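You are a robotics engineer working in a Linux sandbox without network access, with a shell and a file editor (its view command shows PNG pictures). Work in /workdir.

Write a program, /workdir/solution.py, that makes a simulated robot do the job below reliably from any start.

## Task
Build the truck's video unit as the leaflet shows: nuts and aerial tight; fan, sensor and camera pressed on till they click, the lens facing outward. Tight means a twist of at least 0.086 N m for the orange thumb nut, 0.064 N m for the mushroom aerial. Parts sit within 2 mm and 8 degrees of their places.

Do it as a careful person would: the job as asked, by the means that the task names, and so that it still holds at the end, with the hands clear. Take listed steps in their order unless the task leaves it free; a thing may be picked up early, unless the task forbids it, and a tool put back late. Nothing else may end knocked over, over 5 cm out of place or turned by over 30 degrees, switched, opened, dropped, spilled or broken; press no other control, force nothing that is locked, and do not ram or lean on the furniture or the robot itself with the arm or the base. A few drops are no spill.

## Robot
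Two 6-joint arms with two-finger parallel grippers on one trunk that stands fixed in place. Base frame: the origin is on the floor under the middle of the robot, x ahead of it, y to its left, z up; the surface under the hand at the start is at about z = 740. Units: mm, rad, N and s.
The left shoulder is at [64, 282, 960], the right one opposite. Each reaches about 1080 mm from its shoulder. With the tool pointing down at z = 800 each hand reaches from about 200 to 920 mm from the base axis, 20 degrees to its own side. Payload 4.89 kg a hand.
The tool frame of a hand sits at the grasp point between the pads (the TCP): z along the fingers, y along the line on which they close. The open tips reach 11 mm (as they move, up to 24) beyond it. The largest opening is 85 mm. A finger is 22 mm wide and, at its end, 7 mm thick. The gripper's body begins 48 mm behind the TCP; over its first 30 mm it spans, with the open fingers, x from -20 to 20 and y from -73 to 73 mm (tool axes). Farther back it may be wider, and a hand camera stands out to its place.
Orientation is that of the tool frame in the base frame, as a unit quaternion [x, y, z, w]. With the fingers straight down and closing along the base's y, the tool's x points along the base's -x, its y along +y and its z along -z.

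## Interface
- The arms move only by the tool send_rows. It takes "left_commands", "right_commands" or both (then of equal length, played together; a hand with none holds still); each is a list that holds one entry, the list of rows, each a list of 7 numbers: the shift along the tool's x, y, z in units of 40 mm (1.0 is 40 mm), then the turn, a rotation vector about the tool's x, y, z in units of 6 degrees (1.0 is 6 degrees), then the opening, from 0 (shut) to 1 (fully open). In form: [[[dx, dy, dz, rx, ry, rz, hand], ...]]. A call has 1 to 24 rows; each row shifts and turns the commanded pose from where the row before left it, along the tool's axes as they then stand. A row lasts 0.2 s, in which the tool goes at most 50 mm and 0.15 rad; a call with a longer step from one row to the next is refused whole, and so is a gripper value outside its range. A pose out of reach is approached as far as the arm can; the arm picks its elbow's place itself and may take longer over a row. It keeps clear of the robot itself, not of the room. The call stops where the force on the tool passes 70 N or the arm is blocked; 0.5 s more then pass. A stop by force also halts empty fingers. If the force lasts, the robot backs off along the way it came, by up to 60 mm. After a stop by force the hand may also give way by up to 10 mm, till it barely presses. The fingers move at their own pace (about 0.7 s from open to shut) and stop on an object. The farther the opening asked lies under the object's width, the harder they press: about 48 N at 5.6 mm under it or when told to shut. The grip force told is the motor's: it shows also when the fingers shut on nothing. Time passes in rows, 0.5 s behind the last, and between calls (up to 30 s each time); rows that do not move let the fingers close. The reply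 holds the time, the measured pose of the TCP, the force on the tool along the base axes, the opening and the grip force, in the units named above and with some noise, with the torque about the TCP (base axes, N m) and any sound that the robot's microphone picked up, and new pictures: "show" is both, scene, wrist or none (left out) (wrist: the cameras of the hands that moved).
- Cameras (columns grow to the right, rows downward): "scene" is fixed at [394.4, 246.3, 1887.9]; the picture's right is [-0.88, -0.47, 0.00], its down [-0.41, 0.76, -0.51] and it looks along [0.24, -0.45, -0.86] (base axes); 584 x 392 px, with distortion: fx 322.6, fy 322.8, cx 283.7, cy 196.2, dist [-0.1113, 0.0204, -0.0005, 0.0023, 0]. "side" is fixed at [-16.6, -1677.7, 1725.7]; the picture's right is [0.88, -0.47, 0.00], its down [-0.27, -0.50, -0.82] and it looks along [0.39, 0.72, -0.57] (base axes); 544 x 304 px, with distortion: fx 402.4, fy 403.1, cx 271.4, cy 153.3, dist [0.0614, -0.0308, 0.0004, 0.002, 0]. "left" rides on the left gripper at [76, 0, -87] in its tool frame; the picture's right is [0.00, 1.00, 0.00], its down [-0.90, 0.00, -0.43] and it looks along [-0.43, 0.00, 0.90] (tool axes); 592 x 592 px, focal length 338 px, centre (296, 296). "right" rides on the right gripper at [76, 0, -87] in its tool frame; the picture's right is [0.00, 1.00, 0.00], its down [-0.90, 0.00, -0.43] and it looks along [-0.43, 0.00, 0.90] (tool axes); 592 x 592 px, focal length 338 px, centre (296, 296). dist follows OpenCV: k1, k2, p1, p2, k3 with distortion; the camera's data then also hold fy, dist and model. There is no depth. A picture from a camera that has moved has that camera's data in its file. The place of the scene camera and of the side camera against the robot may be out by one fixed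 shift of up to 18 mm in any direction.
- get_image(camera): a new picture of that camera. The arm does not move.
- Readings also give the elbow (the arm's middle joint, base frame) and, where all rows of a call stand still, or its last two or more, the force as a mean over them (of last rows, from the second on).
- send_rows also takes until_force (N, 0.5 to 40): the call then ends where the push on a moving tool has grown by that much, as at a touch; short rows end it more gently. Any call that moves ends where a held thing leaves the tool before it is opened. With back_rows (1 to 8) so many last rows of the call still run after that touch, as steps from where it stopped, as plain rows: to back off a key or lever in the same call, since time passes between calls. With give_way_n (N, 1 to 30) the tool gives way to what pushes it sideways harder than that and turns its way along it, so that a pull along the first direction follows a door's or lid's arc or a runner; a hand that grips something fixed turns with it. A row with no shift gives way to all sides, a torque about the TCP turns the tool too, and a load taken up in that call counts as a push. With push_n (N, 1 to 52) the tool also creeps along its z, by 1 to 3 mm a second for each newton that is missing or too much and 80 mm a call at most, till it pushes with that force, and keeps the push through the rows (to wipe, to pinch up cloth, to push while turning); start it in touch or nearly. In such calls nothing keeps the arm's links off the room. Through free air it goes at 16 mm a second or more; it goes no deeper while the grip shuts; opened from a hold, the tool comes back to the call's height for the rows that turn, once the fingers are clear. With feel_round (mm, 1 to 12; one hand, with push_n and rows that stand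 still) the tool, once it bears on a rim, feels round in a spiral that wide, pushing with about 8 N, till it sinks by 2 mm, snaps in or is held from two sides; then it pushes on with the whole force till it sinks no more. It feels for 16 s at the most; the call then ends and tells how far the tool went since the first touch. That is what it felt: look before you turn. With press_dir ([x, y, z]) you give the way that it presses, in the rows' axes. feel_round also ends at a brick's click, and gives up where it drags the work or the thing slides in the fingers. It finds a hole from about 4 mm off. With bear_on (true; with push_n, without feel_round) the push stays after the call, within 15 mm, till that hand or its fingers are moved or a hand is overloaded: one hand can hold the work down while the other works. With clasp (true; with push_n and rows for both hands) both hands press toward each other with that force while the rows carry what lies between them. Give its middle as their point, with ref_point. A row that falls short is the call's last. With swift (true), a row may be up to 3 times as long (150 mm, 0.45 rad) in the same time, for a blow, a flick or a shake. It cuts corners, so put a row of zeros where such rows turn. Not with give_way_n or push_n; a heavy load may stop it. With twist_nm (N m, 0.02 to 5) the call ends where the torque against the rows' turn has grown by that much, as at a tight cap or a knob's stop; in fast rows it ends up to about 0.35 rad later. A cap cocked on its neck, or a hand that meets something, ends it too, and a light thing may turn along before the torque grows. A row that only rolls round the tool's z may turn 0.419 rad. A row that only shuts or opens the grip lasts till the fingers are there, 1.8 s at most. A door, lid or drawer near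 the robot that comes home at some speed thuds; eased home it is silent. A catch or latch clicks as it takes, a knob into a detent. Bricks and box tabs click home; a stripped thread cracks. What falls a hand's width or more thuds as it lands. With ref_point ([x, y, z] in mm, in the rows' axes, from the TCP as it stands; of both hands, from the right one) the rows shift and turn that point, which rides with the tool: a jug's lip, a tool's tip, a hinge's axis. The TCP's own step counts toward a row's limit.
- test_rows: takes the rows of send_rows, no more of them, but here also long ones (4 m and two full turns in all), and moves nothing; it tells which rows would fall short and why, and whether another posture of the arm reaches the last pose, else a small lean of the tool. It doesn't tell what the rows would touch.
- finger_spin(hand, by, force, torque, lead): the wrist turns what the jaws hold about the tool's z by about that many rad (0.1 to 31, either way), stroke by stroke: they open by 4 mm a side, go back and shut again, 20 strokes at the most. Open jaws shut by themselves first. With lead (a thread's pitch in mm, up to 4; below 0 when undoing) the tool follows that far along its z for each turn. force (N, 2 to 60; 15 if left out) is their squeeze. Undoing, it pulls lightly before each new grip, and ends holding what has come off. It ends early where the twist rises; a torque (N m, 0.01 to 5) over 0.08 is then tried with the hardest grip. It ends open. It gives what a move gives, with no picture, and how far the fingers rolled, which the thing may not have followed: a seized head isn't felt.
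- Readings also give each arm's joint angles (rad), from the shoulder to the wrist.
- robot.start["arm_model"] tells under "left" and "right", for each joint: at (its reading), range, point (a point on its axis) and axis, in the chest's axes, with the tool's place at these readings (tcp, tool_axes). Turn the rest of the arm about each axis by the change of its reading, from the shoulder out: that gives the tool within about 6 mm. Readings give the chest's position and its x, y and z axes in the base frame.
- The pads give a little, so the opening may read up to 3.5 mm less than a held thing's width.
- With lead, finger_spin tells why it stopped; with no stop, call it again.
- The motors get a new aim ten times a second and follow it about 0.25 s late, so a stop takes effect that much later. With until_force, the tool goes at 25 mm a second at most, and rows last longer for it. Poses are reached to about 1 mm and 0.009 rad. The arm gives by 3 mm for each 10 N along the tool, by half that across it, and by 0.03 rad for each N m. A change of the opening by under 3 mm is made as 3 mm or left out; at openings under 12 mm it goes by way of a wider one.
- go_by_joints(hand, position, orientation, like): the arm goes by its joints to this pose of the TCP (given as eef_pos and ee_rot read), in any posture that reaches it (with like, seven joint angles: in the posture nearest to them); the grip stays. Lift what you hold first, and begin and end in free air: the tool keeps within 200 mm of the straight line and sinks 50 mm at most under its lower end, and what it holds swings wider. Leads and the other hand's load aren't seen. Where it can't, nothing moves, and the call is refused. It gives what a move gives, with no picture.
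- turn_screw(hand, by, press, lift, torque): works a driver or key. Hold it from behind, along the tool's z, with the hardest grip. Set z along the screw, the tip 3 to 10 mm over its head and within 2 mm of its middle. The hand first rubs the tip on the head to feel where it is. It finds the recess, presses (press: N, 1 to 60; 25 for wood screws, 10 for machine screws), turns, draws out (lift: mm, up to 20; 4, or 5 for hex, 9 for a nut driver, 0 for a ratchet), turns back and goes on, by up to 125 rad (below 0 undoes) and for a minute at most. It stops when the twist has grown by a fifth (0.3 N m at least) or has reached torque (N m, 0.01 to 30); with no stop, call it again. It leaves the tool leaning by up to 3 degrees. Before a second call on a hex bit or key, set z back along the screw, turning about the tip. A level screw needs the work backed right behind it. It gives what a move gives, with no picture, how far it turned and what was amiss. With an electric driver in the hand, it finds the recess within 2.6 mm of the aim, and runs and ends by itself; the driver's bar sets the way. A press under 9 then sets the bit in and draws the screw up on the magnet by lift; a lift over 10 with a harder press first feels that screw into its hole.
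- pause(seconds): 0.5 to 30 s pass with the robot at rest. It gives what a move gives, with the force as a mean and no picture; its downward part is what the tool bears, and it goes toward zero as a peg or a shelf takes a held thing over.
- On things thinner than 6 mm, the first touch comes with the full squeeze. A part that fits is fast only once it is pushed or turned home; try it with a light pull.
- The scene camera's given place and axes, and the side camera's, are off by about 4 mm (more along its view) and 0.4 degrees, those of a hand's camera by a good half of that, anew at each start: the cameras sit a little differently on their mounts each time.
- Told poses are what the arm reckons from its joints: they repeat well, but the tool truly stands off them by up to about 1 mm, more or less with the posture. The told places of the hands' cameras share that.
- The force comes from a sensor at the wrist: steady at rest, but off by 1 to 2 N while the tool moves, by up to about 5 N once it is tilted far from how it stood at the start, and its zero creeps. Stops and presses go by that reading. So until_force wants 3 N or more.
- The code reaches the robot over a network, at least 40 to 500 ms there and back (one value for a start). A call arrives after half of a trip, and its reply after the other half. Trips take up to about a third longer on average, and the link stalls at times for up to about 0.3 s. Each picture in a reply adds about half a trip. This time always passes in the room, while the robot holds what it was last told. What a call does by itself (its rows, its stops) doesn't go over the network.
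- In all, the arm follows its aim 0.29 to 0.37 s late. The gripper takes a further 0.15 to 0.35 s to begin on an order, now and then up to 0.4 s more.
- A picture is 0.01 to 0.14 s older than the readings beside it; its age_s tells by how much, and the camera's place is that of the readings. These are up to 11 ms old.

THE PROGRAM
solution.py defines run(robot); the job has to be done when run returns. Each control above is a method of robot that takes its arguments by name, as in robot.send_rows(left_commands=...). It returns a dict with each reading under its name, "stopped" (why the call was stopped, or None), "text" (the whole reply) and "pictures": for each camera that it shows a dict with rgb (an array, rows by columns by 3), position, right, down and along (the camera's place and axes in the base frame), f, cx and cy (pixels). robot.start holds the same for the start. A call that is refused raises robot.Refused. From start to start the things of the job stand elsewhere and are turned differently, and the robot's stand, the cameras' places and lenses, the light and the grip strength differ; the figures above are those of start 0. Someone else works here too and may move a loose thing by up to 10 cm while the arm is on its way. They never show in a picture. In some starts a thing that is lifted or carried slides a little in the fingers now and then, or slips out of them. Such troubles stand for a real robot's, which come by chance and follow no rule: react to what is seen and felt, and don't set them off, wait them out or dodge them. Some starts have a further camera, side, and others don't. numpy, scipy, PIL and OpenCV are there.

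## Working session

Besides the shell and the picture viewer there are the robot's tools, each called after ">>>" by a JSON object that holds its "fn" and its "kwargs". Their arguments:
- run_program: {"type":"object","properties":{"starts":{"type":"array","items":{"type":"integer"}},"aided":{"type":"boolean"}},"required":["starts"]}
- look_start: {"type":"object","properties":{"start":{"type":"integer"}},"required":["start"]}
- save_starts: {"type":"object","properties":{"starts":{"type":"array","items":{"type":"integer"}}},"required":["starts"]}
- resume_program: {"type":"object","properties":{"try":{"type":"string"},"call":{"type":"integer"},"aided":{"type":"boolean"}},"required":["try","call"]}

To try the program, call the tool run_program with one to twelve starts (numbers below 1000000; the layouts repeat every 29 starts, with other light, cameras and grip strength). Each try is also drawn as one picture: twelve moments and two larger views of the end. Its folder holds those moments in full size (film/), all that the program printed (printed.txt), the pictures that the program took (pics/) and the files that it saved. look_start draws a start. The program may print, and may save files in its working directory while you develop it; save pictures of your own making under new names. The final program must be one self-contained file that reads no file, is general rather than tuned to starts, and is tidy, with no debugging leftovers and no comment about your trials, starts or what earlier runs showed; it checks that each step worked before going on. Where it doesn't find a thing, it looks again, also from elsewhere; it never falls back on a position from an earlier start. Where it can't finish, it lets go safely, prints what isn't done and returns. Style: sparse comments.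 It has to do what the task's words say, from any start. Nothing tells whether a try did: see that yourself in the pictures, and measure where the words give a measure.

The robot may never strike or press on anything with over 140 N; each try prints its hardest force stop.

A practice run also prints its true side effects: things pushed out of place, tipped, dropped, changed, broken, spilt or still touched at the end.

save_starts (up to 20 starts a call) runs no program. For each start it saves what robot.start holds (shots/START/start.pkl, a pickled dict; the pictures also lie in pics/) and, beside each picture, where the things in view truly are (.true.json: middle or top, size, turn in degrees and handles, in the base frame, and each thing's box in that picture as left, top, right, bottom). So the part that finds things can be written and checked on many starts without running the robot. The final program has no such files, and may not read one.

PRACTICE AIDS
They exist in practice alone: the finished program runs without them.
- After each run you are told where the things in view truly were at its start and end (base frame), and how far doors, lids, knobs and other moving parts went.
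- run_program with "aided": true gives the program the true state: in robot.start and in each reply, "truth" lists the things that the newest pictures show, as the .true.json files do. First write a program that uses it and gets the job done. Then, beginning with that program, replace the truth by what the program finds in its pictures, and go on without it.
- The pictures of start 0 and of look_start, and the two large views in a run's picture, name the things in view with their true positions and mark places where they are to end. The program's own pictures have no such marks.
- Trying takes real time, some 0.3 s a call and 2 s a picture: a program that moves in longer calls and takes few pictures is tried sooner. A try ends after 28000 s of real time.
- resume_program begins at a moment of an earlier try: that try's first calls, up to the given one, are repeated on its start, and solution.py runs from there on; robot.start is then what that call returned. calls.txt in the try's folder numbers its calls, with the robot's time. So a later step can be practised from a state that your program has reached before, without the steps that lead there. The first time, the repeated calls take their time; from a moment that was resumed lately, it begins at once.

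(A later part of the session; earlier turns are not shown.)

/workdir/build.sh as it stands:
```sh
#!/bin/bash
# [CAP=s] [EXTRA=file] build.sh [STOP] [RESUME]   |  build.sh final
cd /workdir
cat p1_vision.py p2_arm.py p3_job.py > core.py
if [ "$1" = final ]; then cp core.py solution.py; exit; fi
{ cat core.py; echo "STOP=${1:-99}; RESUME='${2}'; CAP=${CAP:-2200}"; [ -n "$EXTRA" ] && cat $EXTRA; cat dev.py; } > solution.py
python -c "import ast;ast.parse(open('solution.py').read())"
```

```bash
cd /workdir && sed -n 330,660p p3_job.py; cat dev.py; cat dr.py; cat ts.py
```

```text
    def free_place(self, attitude, holds):
        """A pose on the open board for the held part in that attitude, with room for the hand in each of the holds."""
        arm, room, kind, grip = self.arm, self.room(), self.held.kind, self.grasp.grip
        level = room.table + BOARD[2]
        spots = self.mount(box(np.arange(-210, 211, 15), np.arange(-75, 76, 15), [-PLATE[2]]))
        wish = (self.mount.t + [0, 130 * arm.sign, 0] + arm.pose.t) / 2
        spots = spots[np.argsort(np.linalg.norm(spots - wish, axis=1) + [30 * self.whim() for _ in spots])]
        hand = hand_points(grip.width, grip.width + SPARE)
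        for radius in min(grip.width, 32) / 2 + np.array([28, 14]):
            disc = np.vstack([ring(r, 0, n=int(r)) for r in np.arange(4, radius, 5)])
            for spot in spots[(abs(room.over(spots[:, None] + disc, 4)) < .5).all(1)]:
                places = []
                for yaw in range(0, 360, 30):
                    part = Part(kind, Pose(about(EZ, yaw) @ attitude, spot))
                    lowest = min(part.lowest(), (part.pose * holds[0].inv())(hand)[:, 2].min())
                    part.pose.t += np.r_[(spot - part.pose(grip.contact.mean(0)))[:2], level - lowest]
                    tools = [part.pose * h.inv() for h in holds]
                    body = np.vstack(part.hulls())
                    points = np.vstack([t(hand) for t in tools] + [body])
                    over = room.over(points, 9)
                    open_board = points[:, 2] - over < level + .5
                    if (open_board | (over > 8)).all() and abs(room.over(body, 1) - body[:, 2] + level).max() < .5 and room.risk(points) < .5:
                        places.append((angle(tools[0].R[:, 0], arm.pose.R[:, 0]), yaw, part.pose, tools))
                for _, _, pose, tools in sorted(places):
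                    if all(arm.solve(t) is not None and arm.solve(self.aloft(t)) is not None for t in tools):
                        return pose
        raise Trouble('there is no free place on the board')

    def set_down(self, place):
        """Lowers the held part till it touches the board, opens, and returns the part as it then rests."""
        arm = self.arm
        self.check_hold(self.look_from(place * self.held.pose.inv()))
        arm.move((place * self.held.pose.inv()).shifted(EZ * 12), pace=25)
        if not arm.lower(20, until=3):
            raise Trouble('the board was not felt')
        part = self.held.within(arm.pose)
        part.pose.t[2] = place.t[2]
        part.score = 1
        self.let_go()
        self.loose.append(part)
        return part

    def put_aside(self):
        """Sets the held part down on the board, turned as near to the way that it is wanted as may be."""
        held, kind = self.held, self.held.kind
        askew, tilt = angle(held.axis, -EZ), angle(self.arm.pose.R @ held.axis, EZ)
        if kind not in ROUND or kind in SPACERS and askew < 35 and tilt < 50:
            lean, holds = 90 * (askew > 100 and kind not in BOARDS), [held.pose]
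        else:
            lean, holds = resting_tilt(kind), [held.pose, Pose(about(EZ, 180), np.zeros(3)) * held.pose]
        try:
            place = self.free_place(self.level_attitude(lean), holds)
        except Trouble:
            place = self.free_place(DOWN @ held.pose.R, [held.pose])
        self.set_down(place)

    def shift(self, part):
        if part := self.look_again(part):
            self.take(part)
            self.put_aside()

    def could_roll_off(self, part):
        body, way = part.hulls()[0].mean(0), 12 * unit(np.cross(part.axis, EZ))
        on_board = [self.on_board(body + s * way) for s in (-1, 0, 1)]
        return part.kind in ROUND and abs(part.axis[2]) < .2 and on_board[1] and not all(on_board)

    def tidy(self):
        """Moves the parts that a nudge would roll off the board, and one that has been in the hand's way."""
        spot, self.cramped_at = self.cramped_at, None
        if spot is not None:
            others = [(min(apart(h.mean(0), spot) for h in p.hulls()), i) for i, p in enumerate(self.loose) if apart(p.middle, spot) > 4]
            if others and min(others)[0] < 65:
                self.shift(self.loose[min(others)[1]])
        for part in [p for p in self.loose if self.could_roll_off(p) and not self.shunned(p)]:
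            self.shift(part)

    def slant(self):
        """Lays the part down and takes it again with the hand leaning toward its top, so that it can be stood up."""
        arm, held, grip = self.arm, self.held, self.grasp.grip
        axis, up = about(EY, SLANT) @ EX, about(EY, SLANT) @ -EZ
        rise = 11 * np.sin(np.radians(SLANT)) + 1.2 - grip.width / 2
        hold = Pose(swing(held.axis, axis) @ held.pose.R, EZ * tip_z(grip.width) - axis * SLANT_TIP[held.kind] - up * rise)
        part = self.set_down(self.free_place(self.level_attitude(resting_tilt(held.kind)), [held.pose, hold]))
        part.pose = part.pose.turned(swing(part.axis, unit(part.axis * [1, 1, 0]) + EZ * .06 * (held.kind == 'aerial')), part.middle)
        part.pose.t[2] += self.mount.t[2] - PLATE[2] - part.lowest()
        tool = part.pose * hold.inv()
        arm.rise(3)
        arm.settle(tool.shifted(EZ * 3), EZ * 24, within=.7)
        self.close_on(part, self.grasp._replace(pose=tool), -3 * EZ)

    def fetch(self, kind):
        """Ends with a part of that kind in the hand, held so that it can go onto its pin."""
        for _ in range(4):
            part = self.locate(kind)
            self.take(part)
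            held, grip, tilt = self.held, self.grasp.grip, angle(part.axis, EZ)
            if kind in SPACERS and (held.axis[0] < 0 if abs(tilt - 90) < 40 else tilt > 90):
                held.pose = held.pose * Pose(DOWN, EZ * HEIGHT[kind])
            tips = held.pose.inv()(hand_points(grip.width, grip.width)[:28])[:, 2].min()
            if kind in ROUND and grip.floor and abs(tilt - 90) < 40:
                if held.axis[0] > 0 and (part.flat or kind != 'nut'):
                    return self.slant()
            elif kind != 'nut' and grip.floor and angle(held.axis, -EZ) < 20 and -1.5 < tips - grip.floor < 3:
                if kind in ROUND or tilt < 25:
                    return None
            self.put_aside()
        raise Trouble(f'the {kind} could not be taken the right way up')

    # ---- fitting

    def sighting(self, seat):
        """From where the camera sees the unit with the hand turned as it will be at that seat."""
        tool = self.mount * seat * self.held.pose.inv()
        return self.facing(tool, self.mount([0, 0, 10]), .22 + .0036 * angle(tool.R[:, 2], -EZ))

    def seat_for(self, step):
        """The held part's pose on the mount (in the mount's frame), and how far short of it the fingers must stop."""
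        arm, room, width = self.arm, self.room(), self.grasp.grip.width
        hand, options = hand_points(width, width + SPARE), []
        for yaw in [0] if step.kind == 'camera' else [0, 180] if step.kind in BOARDS else range(0, 360, 10):
            seat = Pose(about(EZ, yaw), [step.x, step.y, step.bears])
            tool = self.mount * seat * self.held.pose.inv()
            short = max(.8 - room.gap(tool(hand)), 0)
            points = tool(hand) + EZ * short
            cost = (.6 * short - .3 * min(room.gap(points, 4), 0) + room.risk(points) + 3 * max(-tool.R[0, 2], 0) + self.whim()
                    + .006 * angle(tool.R[:, 0], arm.pose.R[:, 0]) + .01 * np.linalg.norm(self.sighting(seat).t - arm.pose.t)
                    + 30 * (step.kind in BOARDS and yaw > 0))
            if short < (step.entry - step.bears - 7 if step.kind in SPACERS else 1.5):
                options.append((cost, yaw, seat, short, tool))
        for _, _, seat, short, tool in sorted(options):
            if all(arm.solve(pose) is not None for pose in (tool, self.aloft(tool), self.sighting(seat))):
                return seat, short
        self.cramped_at = self.mount([step.x, step.y, 0])
        self.put_aside()
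        raise Trouble(f'the {step.kind} does not reach its place as it is held')

    def height(self):
        """The height of the held part's underside over the plate."""
        return self.arm.pose(self.held.pose.t)[2] - self.mount.t[2]

    def caught(self, unloaded):
        """Tries the held part with a light pull: one that has caught on its pin lifts the loose mount, and is set back."""
        arm = self.arm
        arm.move(arm.pose.shifted(EZ * 3.5), pace=2)
        heavy = arm.upward_force() < unloaded - .7
        if heavy:
            arm.lower(5, until=5, pace=2)
        return heavy

    def thread_on(self, step):
        """Brings the held part down its pin till it bears; returns its pose on the mount."""
        arm = self.arm
        for _ in range(3):
            seat, short = self.seat_for(step)
            view = self.look_from(self.sighting(seat))
            self.check_hold(view)
            if not self.check_mount(view):
                self.find_mount_again()
            if step.kind in BOARDS:
                self.check_spacers(view)
            hover = (self.mount * seat * self.held.pose.inv()).shifted(EZ * (step.entry - step.bears + 8))
            self.travel(hover)
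            arm.settle(hover, self.held.pose.t)
            goal, unloaded = step.bears + short, arm.upward_force()
            if not arm.lower(12, until=8, pace=2) and arm.force[2] < unloaded + 3:
                arm.lower(self.height() - goal + (1.5 if short < .5 else 0), until=8, pace=4 if step.kind in SPACERS else 3)
            if self.height() > goal + 2.5:
                arm.push(12, rows=5 + int(self.height() - goal) // 4)
            early = self.height() - step.entry
            if self.height() > step.inside and early < 3:
                arm.push(8, rows=2, feel_round=4)
            if self.height() < step.inside or self.caught(unloaded):
                return seat
            if early > 1.2:  # it hangs lower in the fingers than was thought: shift it along the line of sight
                sight = self.held.middle - LENS
                self.held.pose = self.held.pose.shifted(sight * min(early, 8) / -(arm.pose.R @ sight)[2])
            self.retries += 1
        self.put_aside()
        raise Trouble(f'the {step.kind} did not go onto its pin')

    def confirm(self, step, seat):
        """Looks whether the part that was let go sits on its pin."""
        arm, place = self.arm, self.mount(seat.t)
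        yaws = sorted(range(-90, 91, 45), key=lambda a: angle(about(EZ, a) @ -EX, arm.pose.R[:, 0]))
        for yaw in yaws[:3]:
            view = self.look_from(self.facing(Pose(about(EZ, yaw) @ DOWN, place + EZ * 70), place, .4))
            if not self.check_mount(view, [Part(step.kind, seat)]):
                self.find_mount_again()
            lifts = range(0, int(step.entry - step.bears) - 4, 4) if step.kind in SPACERS else [0]
            if any(self.sits(step.kind, self.mount * seat.shifted(EZ * up), view) for up in lifts):
                self.placed.append(Part(step.kind, seat))
                return
        self.lost_at = place
        raise Trouble(f'the {step.kind} does not sit on its pin')

    def sits(self, kind, pose, view):
        seen = fit(kind, pose, [view], (1, 1, 2), (3, 3, 3), spans=(4, 3, 2))
        top, least = (ring(19, 2), .3) if kind in BOARDS else (ring(.37 * GRIPS[kind][0].width, HEIGHT[kind] - 1), .55)
        shown = view.share('white' if kind == 'camera' else CLUES[kind][0], seen.pose(top), GLARE) > least
        return shown and seen.score > {'standoff': 0, 'nut': .1}.get(kind, .18) and np.linalg.norm(seen.pose.t - pose.t) < 3.5

    def check_spacers(self, view):
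        """Looks at the four spacers that a board is about to cover; the step of one that doesn't show is taken up again."""
        for i in range(self.done - 4, self.done):
            step = self.steps[i]
            if step not in self.doubted and not self.sits(step.kind, self.mount * self.placed[i].pose, view):
                self.doubted.append(step)
                self.done -= 1
                self.steps.insert(self.done, self.steps.pop(i))
                self.placed.append(self.placed.pop(i))
                raise Trouble(f'a {step.kind} no longer shows on its stud')

    def come_down_on(self, step, tips, opening, roll=0):
        """Takes the empty hand to above a mounted part, with its wrist near that roll; returns the pose with the tips at that height."""
        arm = self.arm
        poses = [Pose(about(EZ, yaw) @ DOWN, self.mount([step.x, step.y, tips + tip_z(opening)])) for yaw in range(0, 360, 15)]
        rolls = [(abs(arm.spin * q[5] - roll), i) for i, p in enumerate(poses) if (q := arm.solve(p)) is not None]
        if not rolls:
            raise Trouble(f'the {step.kind} is out of reach')
        self.travel(poses[min(rolls)[1]], opening)
        return poses[min(rolls)[1]]

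    def tighten(self, step):
        arm, width = self.arm, GRIPS[step.kind][0].width
        tool = self.come_down_on(step, SPIN_TIP[step.kind], width + SPARE, roll=-2)
        drop = step.bears + HEIGHT[step.kind] + 4 - SPIN_TIP[step.kind]
        arm.settle(tool.shifted(EZ * drop), EZ * 24)
        if arm.lower(drop, until=5):
            raise Trouble(f'the fingers met something over the {step.kind}')
        arm.jaws(0)
        if abs(arm.opening - width) > 3:
            raise Trouble(f'the fingers did not get the {step.kind}')
        arm.push(5, rows=12, roll=.3, twist_nm=TIGHT[step.kind])
        arm.jaws(width + SPARE)
        stops = 0
        for _ in range(7):
            arm.settle(Pose(arm.pose.R, tool.t), EZ * 24)
            reply = arm.twirl(3 if stops else 18, TIGHT_MARGIN[step.kind] * TIGHT[step.kind])
            if 'nothing' in reply['text']:
                break
            stops = stops + 1 if 'rose to the torque' in reply['text'] else 0
            if stops == 2:
                return
        raise Trouble(f'the {step.kind} did not come tight')

    def clicked(self):
        return any(arm.snaps for arm in self.arms.values())

    def press(self, step):
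        """Presses on the part with the shut fingers till it clicks."""
        arm = self.arm
        arm.settle(self.come_down_on(step, step.bears + HEIGHT[step.kind] + 5, 0, arm.spin * arm.joints[5]), EZ * 24)
        arm.lower(9, until=5)
        for force in (30, 52, 52):
            arm.push(force, rows=8)
            if self.clicked():
                return
        raise Trouble(f'the {step.kind} did not click')

    def install(self):
        step = self.steps[self.done]
        if self.held and not (self.held.kind == step.kind and self.grasp.grip.floor):
            self.put_aside()
        if len(self.placed) > self.done:
            seat = self.placed.pop().pose
        else:
            if not self.held:
                self.tidy()
                self.fetch(step.kind)
            seat = self.thread_on(step)
            if step.kind in CLICKS:
                self.arm.push(15)
            self.let_go()
        self.confirm(step, seat)
        if step.kind in TIGHT:
            self.tighten(step)
        elif step.kind in CLICKS and not self.clicked():
            self.press(step)
        self.placed[-1].pose.t[2] = step.seat
        self.done += 1

    def recover(self):
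        arm = self.arm
        self.retries += 1
        if not arm.holds:
            self.held, self.lost_at = None, arm.pose(EZ * 24) if self.lost_at is None else self.lost_at
            if arm.grip == 0:
                arm.jaws(arm.opening + SPARE)
        self.back_out()
        arm.move(self.aloft(arm.aim), pace=20)

    def persist(self, action, *details):
        for attempt in range(TRIES):
            try:
                if attempt and self.mount:
                    self.recover()
                return action(*details)
            except (Trouble, self.robot.Refused, ValueError, cv2.error) as trouble:  # the last two: a picture that can't be used
                print(f'{trouble}{"; trying again" if attempt < TRIES - 1 else ""}')
        raise Trouble('no try is left')

    def build(self):
        while self.done < len(self.steps):
            self.retries = 0
            for arm in self.arms.values():
                arm.snaps = 0
            self.persist(self.install)

    def withdraw(self):
        if self.held:
            self.put_aside()
        self.park(self.arm)


def run(robot):
    job = Job(robot)
    try:
        job.persist(job.locate_mount)
        for side in ('right', 'left'):
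            job.persist(job.get_bearings, side)
        job.build()
    except Trouble:
        print('Not done:', ', '.join(step.kind for step in job.steps[job.done:]))
    try:
        job.persist(job.withdraw)
    except Trouble:
        print('The hands are not clear.')


# ======== DEV ONLY ========
import pickle, time, traceback, sys, os
np.set_printoptions(precision=2, suppress=True, linewidth=200)
LOG = None
def log(*a):
    print(*a, file=LOG, flush=True)
def fmt(x):
    if isinstance(x, Pose): return 'P(%.1f %.1f %.1f|z%s h%.0f)' % (*x.t, np.round(x.R[:, 2], 2), heading(x.R[:, 0]))
    if isinstance(x, Part): return '<%s %.1f %.1f %.1f ax%s s%.2f low%.1f>' % (x.kind, *x.middle, np.round(x.axis, 2), x.score, x.lowest())
    if isinstance(x, Grasp): return 'G(%s w%g cost%.1f risk%.1f)' % (fmt(x.pose), x.grip.width, x.cost, x.risk)
    if isinstance(x, Step): return 'Step%s' % (tuple(x),)
    if isinstance(x, (list, tuple)): return '[' + ', '.join(fmt(y) for y in x[:20]) + ']'
    if isinstance(x, (float, np.floating)): return '%.2f' % x
    if isinstance(x, (View, Room, Arm)): return type(x).__name__
    if isinstance(x, np.ndarray): return str(x).replace('\n', '')
    return str(x)
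class Proxy:
    def __init__(s, r): s.r = r; s.start = r.start; s.Refused = r.Refused; s.n = BASE; s.truth = []; s.t = 0
    def __getattr__(s, name):
        def call(**k):
            o = getattr(s.r, name)(**k); s.n += 1; s.t = o.get('t', s.t)
            if s.t > CAP: raise KeyboardInterrupt('time cap')
            if 'truth' in o and name == 'get_image': s.truth = o['truth']
            side = k.get('hand') or k.get('camera') or ('left' if 'left_commands' in k else 'right' if 'right_commands' in k else JOB.arm.side if JOB.arm else 'right')
            if name == 'get_image':
                log('      #%d picture %s' % (s.n, side))
                PICS.append(dict(n=s.n, side=side, pic={a: b for a, b in o['pictures'][side].items() if a != 'rgb'}, truth=o.get('truth'), tool=(JOB.arm.pose.R, JOB.arm.pose.t), w=JOB.arm.opening,
                                 eye=(JOB.arm.eye.offset, JOB.arm.eye.wood), held=JOB.held and (JOB.held.kind, JOB.held.pose.R, JOB.held.pose.t), mount=JOB.mount and (JOB.mount.R, JOB.mount.t.copy()), ctx=list(STACK), placed=[(p.kind, p.pose.R, p.pose.t.copy()) for p in JOB.placed]))
            elif name != 'pause':
                kk = {a: (len(b[0]) if 'commands' in a else b) for a, b in k.items() if a != 'press_dir'}
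                extra = [l for l in o['text'].split('\n') if not l.startswith(('left_', 'right_', 't:', 'chest')) and l.strip() and 'joints allow' not in l]
                log('      #%d t%.1f %s %s -> %s F%s w%.1f %s' % (s.n, s.t, '' if name == 'send_rows' else name, ' '.join('%s=%s' % (a.replace('_commands', ''), b) for a, b in kk.items()), o[side + '_eef_pos'], o[side + '_contact_force'], o[side + '_opening'], ('T%s ' % o[side + '_ft_torque'] if name != 'send_rows' or 'push_n' in k else '') + ' | '.join(extra).replace('the force on the tool changed by as much as was asked; the commanded pose now lies on the row\'s line, as far along as the tool got','TOUCH').replace(' (left hand)','')[:600]))
            return o
        return call
STACK = []; PICS = []; BASE = 0; JOB = None
def trace(owner, name, after=None):
    f = getattr(owner, name) if isinstance(owner, type) else owner[name]
    def g(*a, **k):
        if name == 'install': checkpoint(a[0].done)
        log(' ' * len(STACK) + '>', name, fmt([x for x in a if not isinstance(x, (RealJob, Arm, Room, View))]) if name != 'note' else '')
        STACK.append(name)
        try: r = f(*a, **k)
        except Trouble as e:
            if not hasattr(e, 'told'): log('!!! TROUBLE', e); e.told = 1
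            raise
        finally: STACK.pop()
        x = after(a[0], r) if after else '' if r is None else fmt(r)
        if x: log(' ' * len(STACK) + '<', name, x)
        return r
    setattr(owner, name, g) if isinstance(owner, type) else owner.__setitem__(name, g)
def near_truth(job, p):
    T = [t for t in job.robot.truth if p.kind.split()[0] in t['name']]
    if not T: return ''
    t = min(T, key=lambda t: np.linalg.norm(p.middle - t['centre']))
    return ' truth %s tilt %s yaw %s' % (t['centre'], t['tilt'], t['yaw'])
CLASSES = ('Pose', 'Part', 'Arm', 'Eye', 'Clutter')
def checkpoint(index):
    import zlib
    def enc(x):
        if type(x).__name__ in CLASSES: return {'__c': type(x).__name__, 'id': id(x), 'd': enc({k: v for k, v in x.__dict__.items() if k != 'robot'})}
        if isinstance(x, (Grasp, Grip, Step)): return {'__t': type(x).__name__, 'v': enc(list(x))}
        if isinstance(x, dict): return {k: enc(v) for k, v in x.items()}
        if isinstance(x, (list, tuple)): return [enc(v) for v in x]
        return x
    open('ck_%d.z' % JOB.robot.n, 'wb').write(zlib.compress(pickle.dumps(enc(dict(JOB.__dict__, robot=None, index=index))), 1))
    pickle.dump(PICS, open('pics.pkl', 'wb'))
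    log('CHECKPOINT call', JOB.robot.n, 'step', index, 't%.0f' % JOB.robot.t, 'cpu %.0f' % time.process_time())
def restore(path, robot):
    import zlib
    seen = {}
    def dec(x):
        if isinstance(x, dict) and '__t' in x: return globals()[x['__t']](*dec(x['v']))
        if isinstance(x, dict) and '__c' in x:
            if x['id'] not in seen:
                seen[x['id']] = o = object.__new__(globals()[x['__c']]); o.__dict__ = dec(x['d'])
            return seen[x['id']]
        if isinstance(x, dict): return {k: dec(v) for k, v in x.items()}
        if isinstance(x, list): return [dec(v) for v in x]
        return x
    job = object.__new__(Job); job.__dict__ = dec(pickle.loads(zlib.decompress(open(path, 'rb').read())))
    job.robot = robot
    for a in job.arms.values(): a.robot = robot
    return job
for n in 'install fetch take slant set_down put_aside free_place seat_for thread_on height inspect search recover get_bearings press tighten confirm find_mount_again fallen_on_mount withdraw shift'.split():
    if hasattr(Job, n): trace(Job, n)
trace(Job, 'locate', lambda j, r: fmt(r) + near_truth(j, r))
trace(Job, 'note')
trace(Job, 'sits')
trace(Job, 'check_hold', lambda j, r: fmt(j.held))
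trace(Job, 'close_on', lambda j, r: fmt(j.held))
trace(Job, 'check_mount', lambda j, r: fmt(j.mount) + ' yaw %.2f %s' % (heading(j.mount.R[:, 0]), r))
trace(globals(), 'plan_grasp')
real_run, RealJob = run, Job
def run(robot):
    global LOG, JOB, BASE, Job
    LOG = open('log.txt', 'w')
    if RESUME: BASE = int(RESUME.split('ck_')[1][:-2])
    p = Proxy(robot)
    try:
        if RESUME:
            JOB = restore(RESUME, p)
            del JOB.steps[STOP:]
            JOB.build()
            JOB.withdraw()
        else:
            JOB = RealJob(p); Job = lambda r: JOB
            del JOB.steps[STOP:]
            real_run(p)
            if 'extra' in globals(): extra(JOB)
    except BaseException:
        log(traceback.format_exc()); print(traceback.format_exc()[-300:])
    pickle.dump(PICS, open('pics.pkl', 'wb'))
    print('placed', len(JOB.placed), 't %.0f' % p.t, 'cpu %.0f' % time.process_time())
# table of forced drops: where they landed, and what followed
from rp import *
import sys
INV={v:k for k,v in NAME.items()}
def drops(run,s):
    L=open(D(run,s)+'log.txt').read().split('\n'); P=pics(run,s); out=[]; n=0
    for l in L:
        t=l.strip(); g=re.match(r'#(\d+)',t)
        if g: n=int(g[1])
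        if t.startswith('DROP'): out.append(dict(kind=t[5:t.index('[')-1],n=n,ev=[],end=10**9,s=s))
        if not out or out[-1]['end']<10**9 and not t.startswith('DROP'): continue
        if t.startswith('DROP') and len(out)>1: out[-2]['end']=min(out[-2]['end'],n)
        e=out[-1]['ev']
        if t.startswith('!!!') and 'dropped' not in t: e.append(t[12:40])
        if t.startswith('> put_aside'): e.append('aside')
        if t.startswith('> search'): e.append('S')
        if t.startswith('GAVE'): e.append('GAVEUP'); out[-1]['end']=n
        if t.startswith('CHECKPOINT'):
            st=int(t.split()[4])
            if out[-1].setdefault('st',st)!=st: out[-1]['end']=n
    for d in out:
        for m in P:
            if m['n']>d['n']:
                T=[t for t in m['truth'] or [] if NAME.get(t['name'])==d['kind']]
                if T:
                    M=Pose(*m['mount']); t=min(T,key=lambda t:(t['centre'][2]>783 and d['kind']=='nut',apart(np.array(t['centre']),M.t)))
                    d['t']=t; d['rel']=M.inv()(np.array(t['centre'])); break
    return out,P
if __name__=='__main__':
    rows=[]; run=sys.argv[1]
    for dd in sorted(glob.glob(f'runs/{run}_start*')):
        rows+=drops(run,int(dd.split('start')[1]))[0]
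    for d in sorted(rows,key=lambda d:(d['kind'],d.get('t',{}).get('tilt',-1))):
        if sys.argv[2:] and d['kind'].split()[0] not in sys.argv[2:]: continue
        ev=re.sub(r'(S,){3,}','S*,',','.join(d['ev'])).replace('the ','').replace(d['kind'],'')
        print(d['kind'][:6],d['s'],d['n'],d.get('rel',np.zeros(3)).round().astype(int),d.get('t',{}).get('tilt'),ev[:110])
# offline test set: close view pairs on a sought board/disc/camera, with truth; runs Job.inspect on them
from rp import *
import sys,time
from multiprocessing import Pool
def cases(run,s,kinds,per=2):
    P=pics(run,s); L=open(D(run,s)+'log.txt').read().split('\n'); out=[]; cur=None; seen={}
    at={m['n']:m for m in P}
    for l in L:
        t=l.strip()
        g=re.match(r'> inspect \[\[(.*?)\], (.*)\]',t)
        if g: cur=[np.array(g[1].split(),float),g[2],[]]
        g=re.match(r'#(\d+) picture',t)
        if g and cur and int(g[1]) in at:
            cur[2].append(at[int(g[1])])
            if len(cur[2])==2:
                spot,kind,ms=cur; cur=None
                T=[t for m in ms for t in m['truth'] or [] if NAME.get(t['name'])==kind]
                if kind in kinds and T and apart(np.array(T[0]['centre']),spot)<60:
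                    key=(kind,tuple(np.round(np.array(T[0]['centre'])/4)),T[0]['tilt']//10); seen[key]=seen.get(key,0)+1
                    if seen[key]<=per: out.append((run,s,spot,kind,ms,T[0]))
    return out
def setup(c):
    run,s,spot,kind,ms,t=c
    job=restore(run,s,ms[0]['n']); job.mount=Pose(*ms[0]['mount']); job.placed=[Part(k,Pose(R,x)) for k,R,x in ms[0]['placed']]
    job.loose=[p for p in job.loose if p.kind!=kind]; V=[mkview(run,s,m) for m in ms]; job.close_views=lambda spot:V
    return job,V
def one(c):
    run,s,spot,kind,ms,t=c; job,V=setup(c); t0=time.time()
    found=job.inspect(spot,kind); ctr=np.array(t['centre'])
    p=min(found,key=lambda p:apart(p.middle,ctr),default=None)
    ok=p is not None and apart(p.middle,ctr)<(7 if kind in BOARDS+("camera",) else 3) and abs(angle(p.axis,EZ)-t['tilt'])<10
    txt='%s %s %s %d rel%s tilt %d -> %s %s %.1fs'%('ok ' if ok else 'BAD',kind[:3],s,ms[0]['n'],job.mount.inv()(ctr).round().astype(int),t['tilt'],
        p and '%s t%d s%.2f'%((p.middle-ctr).round(1),angle(p.axis,EZ),p.score),'+%d'%(len(found)-1) if len(found)>1 else '',time.time()-t0)
    im=None
    if not ok:
        q=p or Part(kind,Pose(np.eye(3),ctr-[0,0,500]))
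        im=[label(draw(v,q,h=42 if kind in BOARDS else 28,centre=ctr,gain=1.4) if p else cropat(v.rgb,v.project(ctr),35*338/v.depth(ctr),200).copy(),'%s %d %d t%d'%(kind[:3],s,ms[0]['n'],t['tilt'])) for v in V]
    return ok,kind,t['tilt'],txt,im,p and p.score,len(found)
def load(runs,kinds,per=2):
    return [c for run in runs for d in sorted(glob.glob(f'runs/{run}_start*')) for c in cases(run,int(d.split('start')[1]),kinds,per)]
if __name__=='__main__':
    kinds=[k for k in CLUES if k.split()[0] in sys.argv[2].split(',')]
    C=load(sys.argv[1].split(','),kinds)
    with Pool(2) as pool: R=pool.map(one,C,4)
    for k in kinds:
        for lo,hi in ((0,25),(25,70),(70,110),(110,170),(170,181)):
            r=[x for x in R if x[1]==k and lo<=x[2]<hi]
            if r: print(k,lo,hi,'ok %d/%d'%(sum(x[0] for x in r),len(r)),'scores',np.percentile([x[5] for x in r if x[0]] or [0],[0,20,50,100]).round(2),'extra',sum(x[6]>1 for x in r))
    bad=[x for x in R if not x[0]]
    if 'v' in sys.argv[3:]: print('\n'.join(x[3] for x in bad[:40]))
    if bad: save(grid([i for x in bad[:24] for i in x[4]],8))
```

```bash
cd /workdir && cat p1_vision.py p2_arm.py p3_job.py > core.py && time python ts.py 023 fan,sensor,green,purple v; time python ts.py 025 fan,sensor,green,purple v
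```

```text
green board 0 25 ok 34/34 scores [0.34 0.41 0.46 0.58] extra 1
green board 25 70 ok 10/10 scores [0.33 0.34 0.43 0.5 ] extra 0
green board 110 170 ok 2/2 scores [0.45 0.46 0.48 0.5 ] extra 0
green board 170 181 ok 6/6 scores [0.44 0.44 0.46 0.5 ] extra 0
purple board 0 25 ok 28/28 scores [0.32 0.36 0.41 0.54] extra 0
purple board 25 70 ok 16/17 scores [0.23 0.35 0.4  0.48] extra 0
purple board 110 170 ok 3/3 scores [0.33 0.37 0.43 0.48] extra 0
purple board 170 181 ok 4/4 scores [0.45 0.48 0.52 0.53] extra 0
fan 0 25 ok 13/13 scores [0.33 0.43 0.47 0.53] extra 1
fan 110 170 ok 13/14 scores [0.25 0.32 0.38 0.47] extra 0
fan 170 181 ok 22/22 scores [0.25 0.4  0.48 0.61] extra 0
sensor 0 25 ok 23/23 scores [0.26 0.29 0.35 0.42] extra 1
sensor 70 110 ok 2/2 scores [0.44 0.44 0.44 0.44] extra 0
sensor 170 181 ok 7/7 scores [0.23 0.24 0.26 0.31] extra 0
BAD fan 141 911 rel[-3 -4 53] tilt 157 -> None  6.4s
BAD pur 143 447 rel[-41   8  24] tilt 42 -> [ 24.  -18.8   2.3] t95 s0.20  4.4s
real	0m0.398s
user	0m0.550s
sys	0m0.049s

real	4m9.642s
user	8m5.246s
sys	0m0.808s
```

```bash
cd /workdir && time python ts.py 021 fan,sensor,green,purple v
```

```text
green board 0 25 ok 21/21 scores [0.35 0.42 0.47 0.54] extra 0
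purple board 0 25 ok 16/16 scores [0.3  0.34 0.39 0.48] extra 0
fan 0 25 ok 14/14 scores [0.31 0.38 0.47 0.51] extra 0
sensor 0 25 ok 13/13 scores [0.26 0.3  0.33 0.4 ] extra 0

real	0m29.100s
user	0m55.673s
sys	0m0.371s
```

```bash
cd /workdir && sed -i "s/^DROPS = .*/DROPS = {'green board': 1, 'purple board': 1, 'fan': 2, 'sensor': 2}/" x_drop.py && for i in 1 2 3; do cp p${i}_*.py bak/p${i}_v3.py; done && CAP=3000 EXTRA=x_drop.py ./build.sh 99
```

```text
(no output)
```

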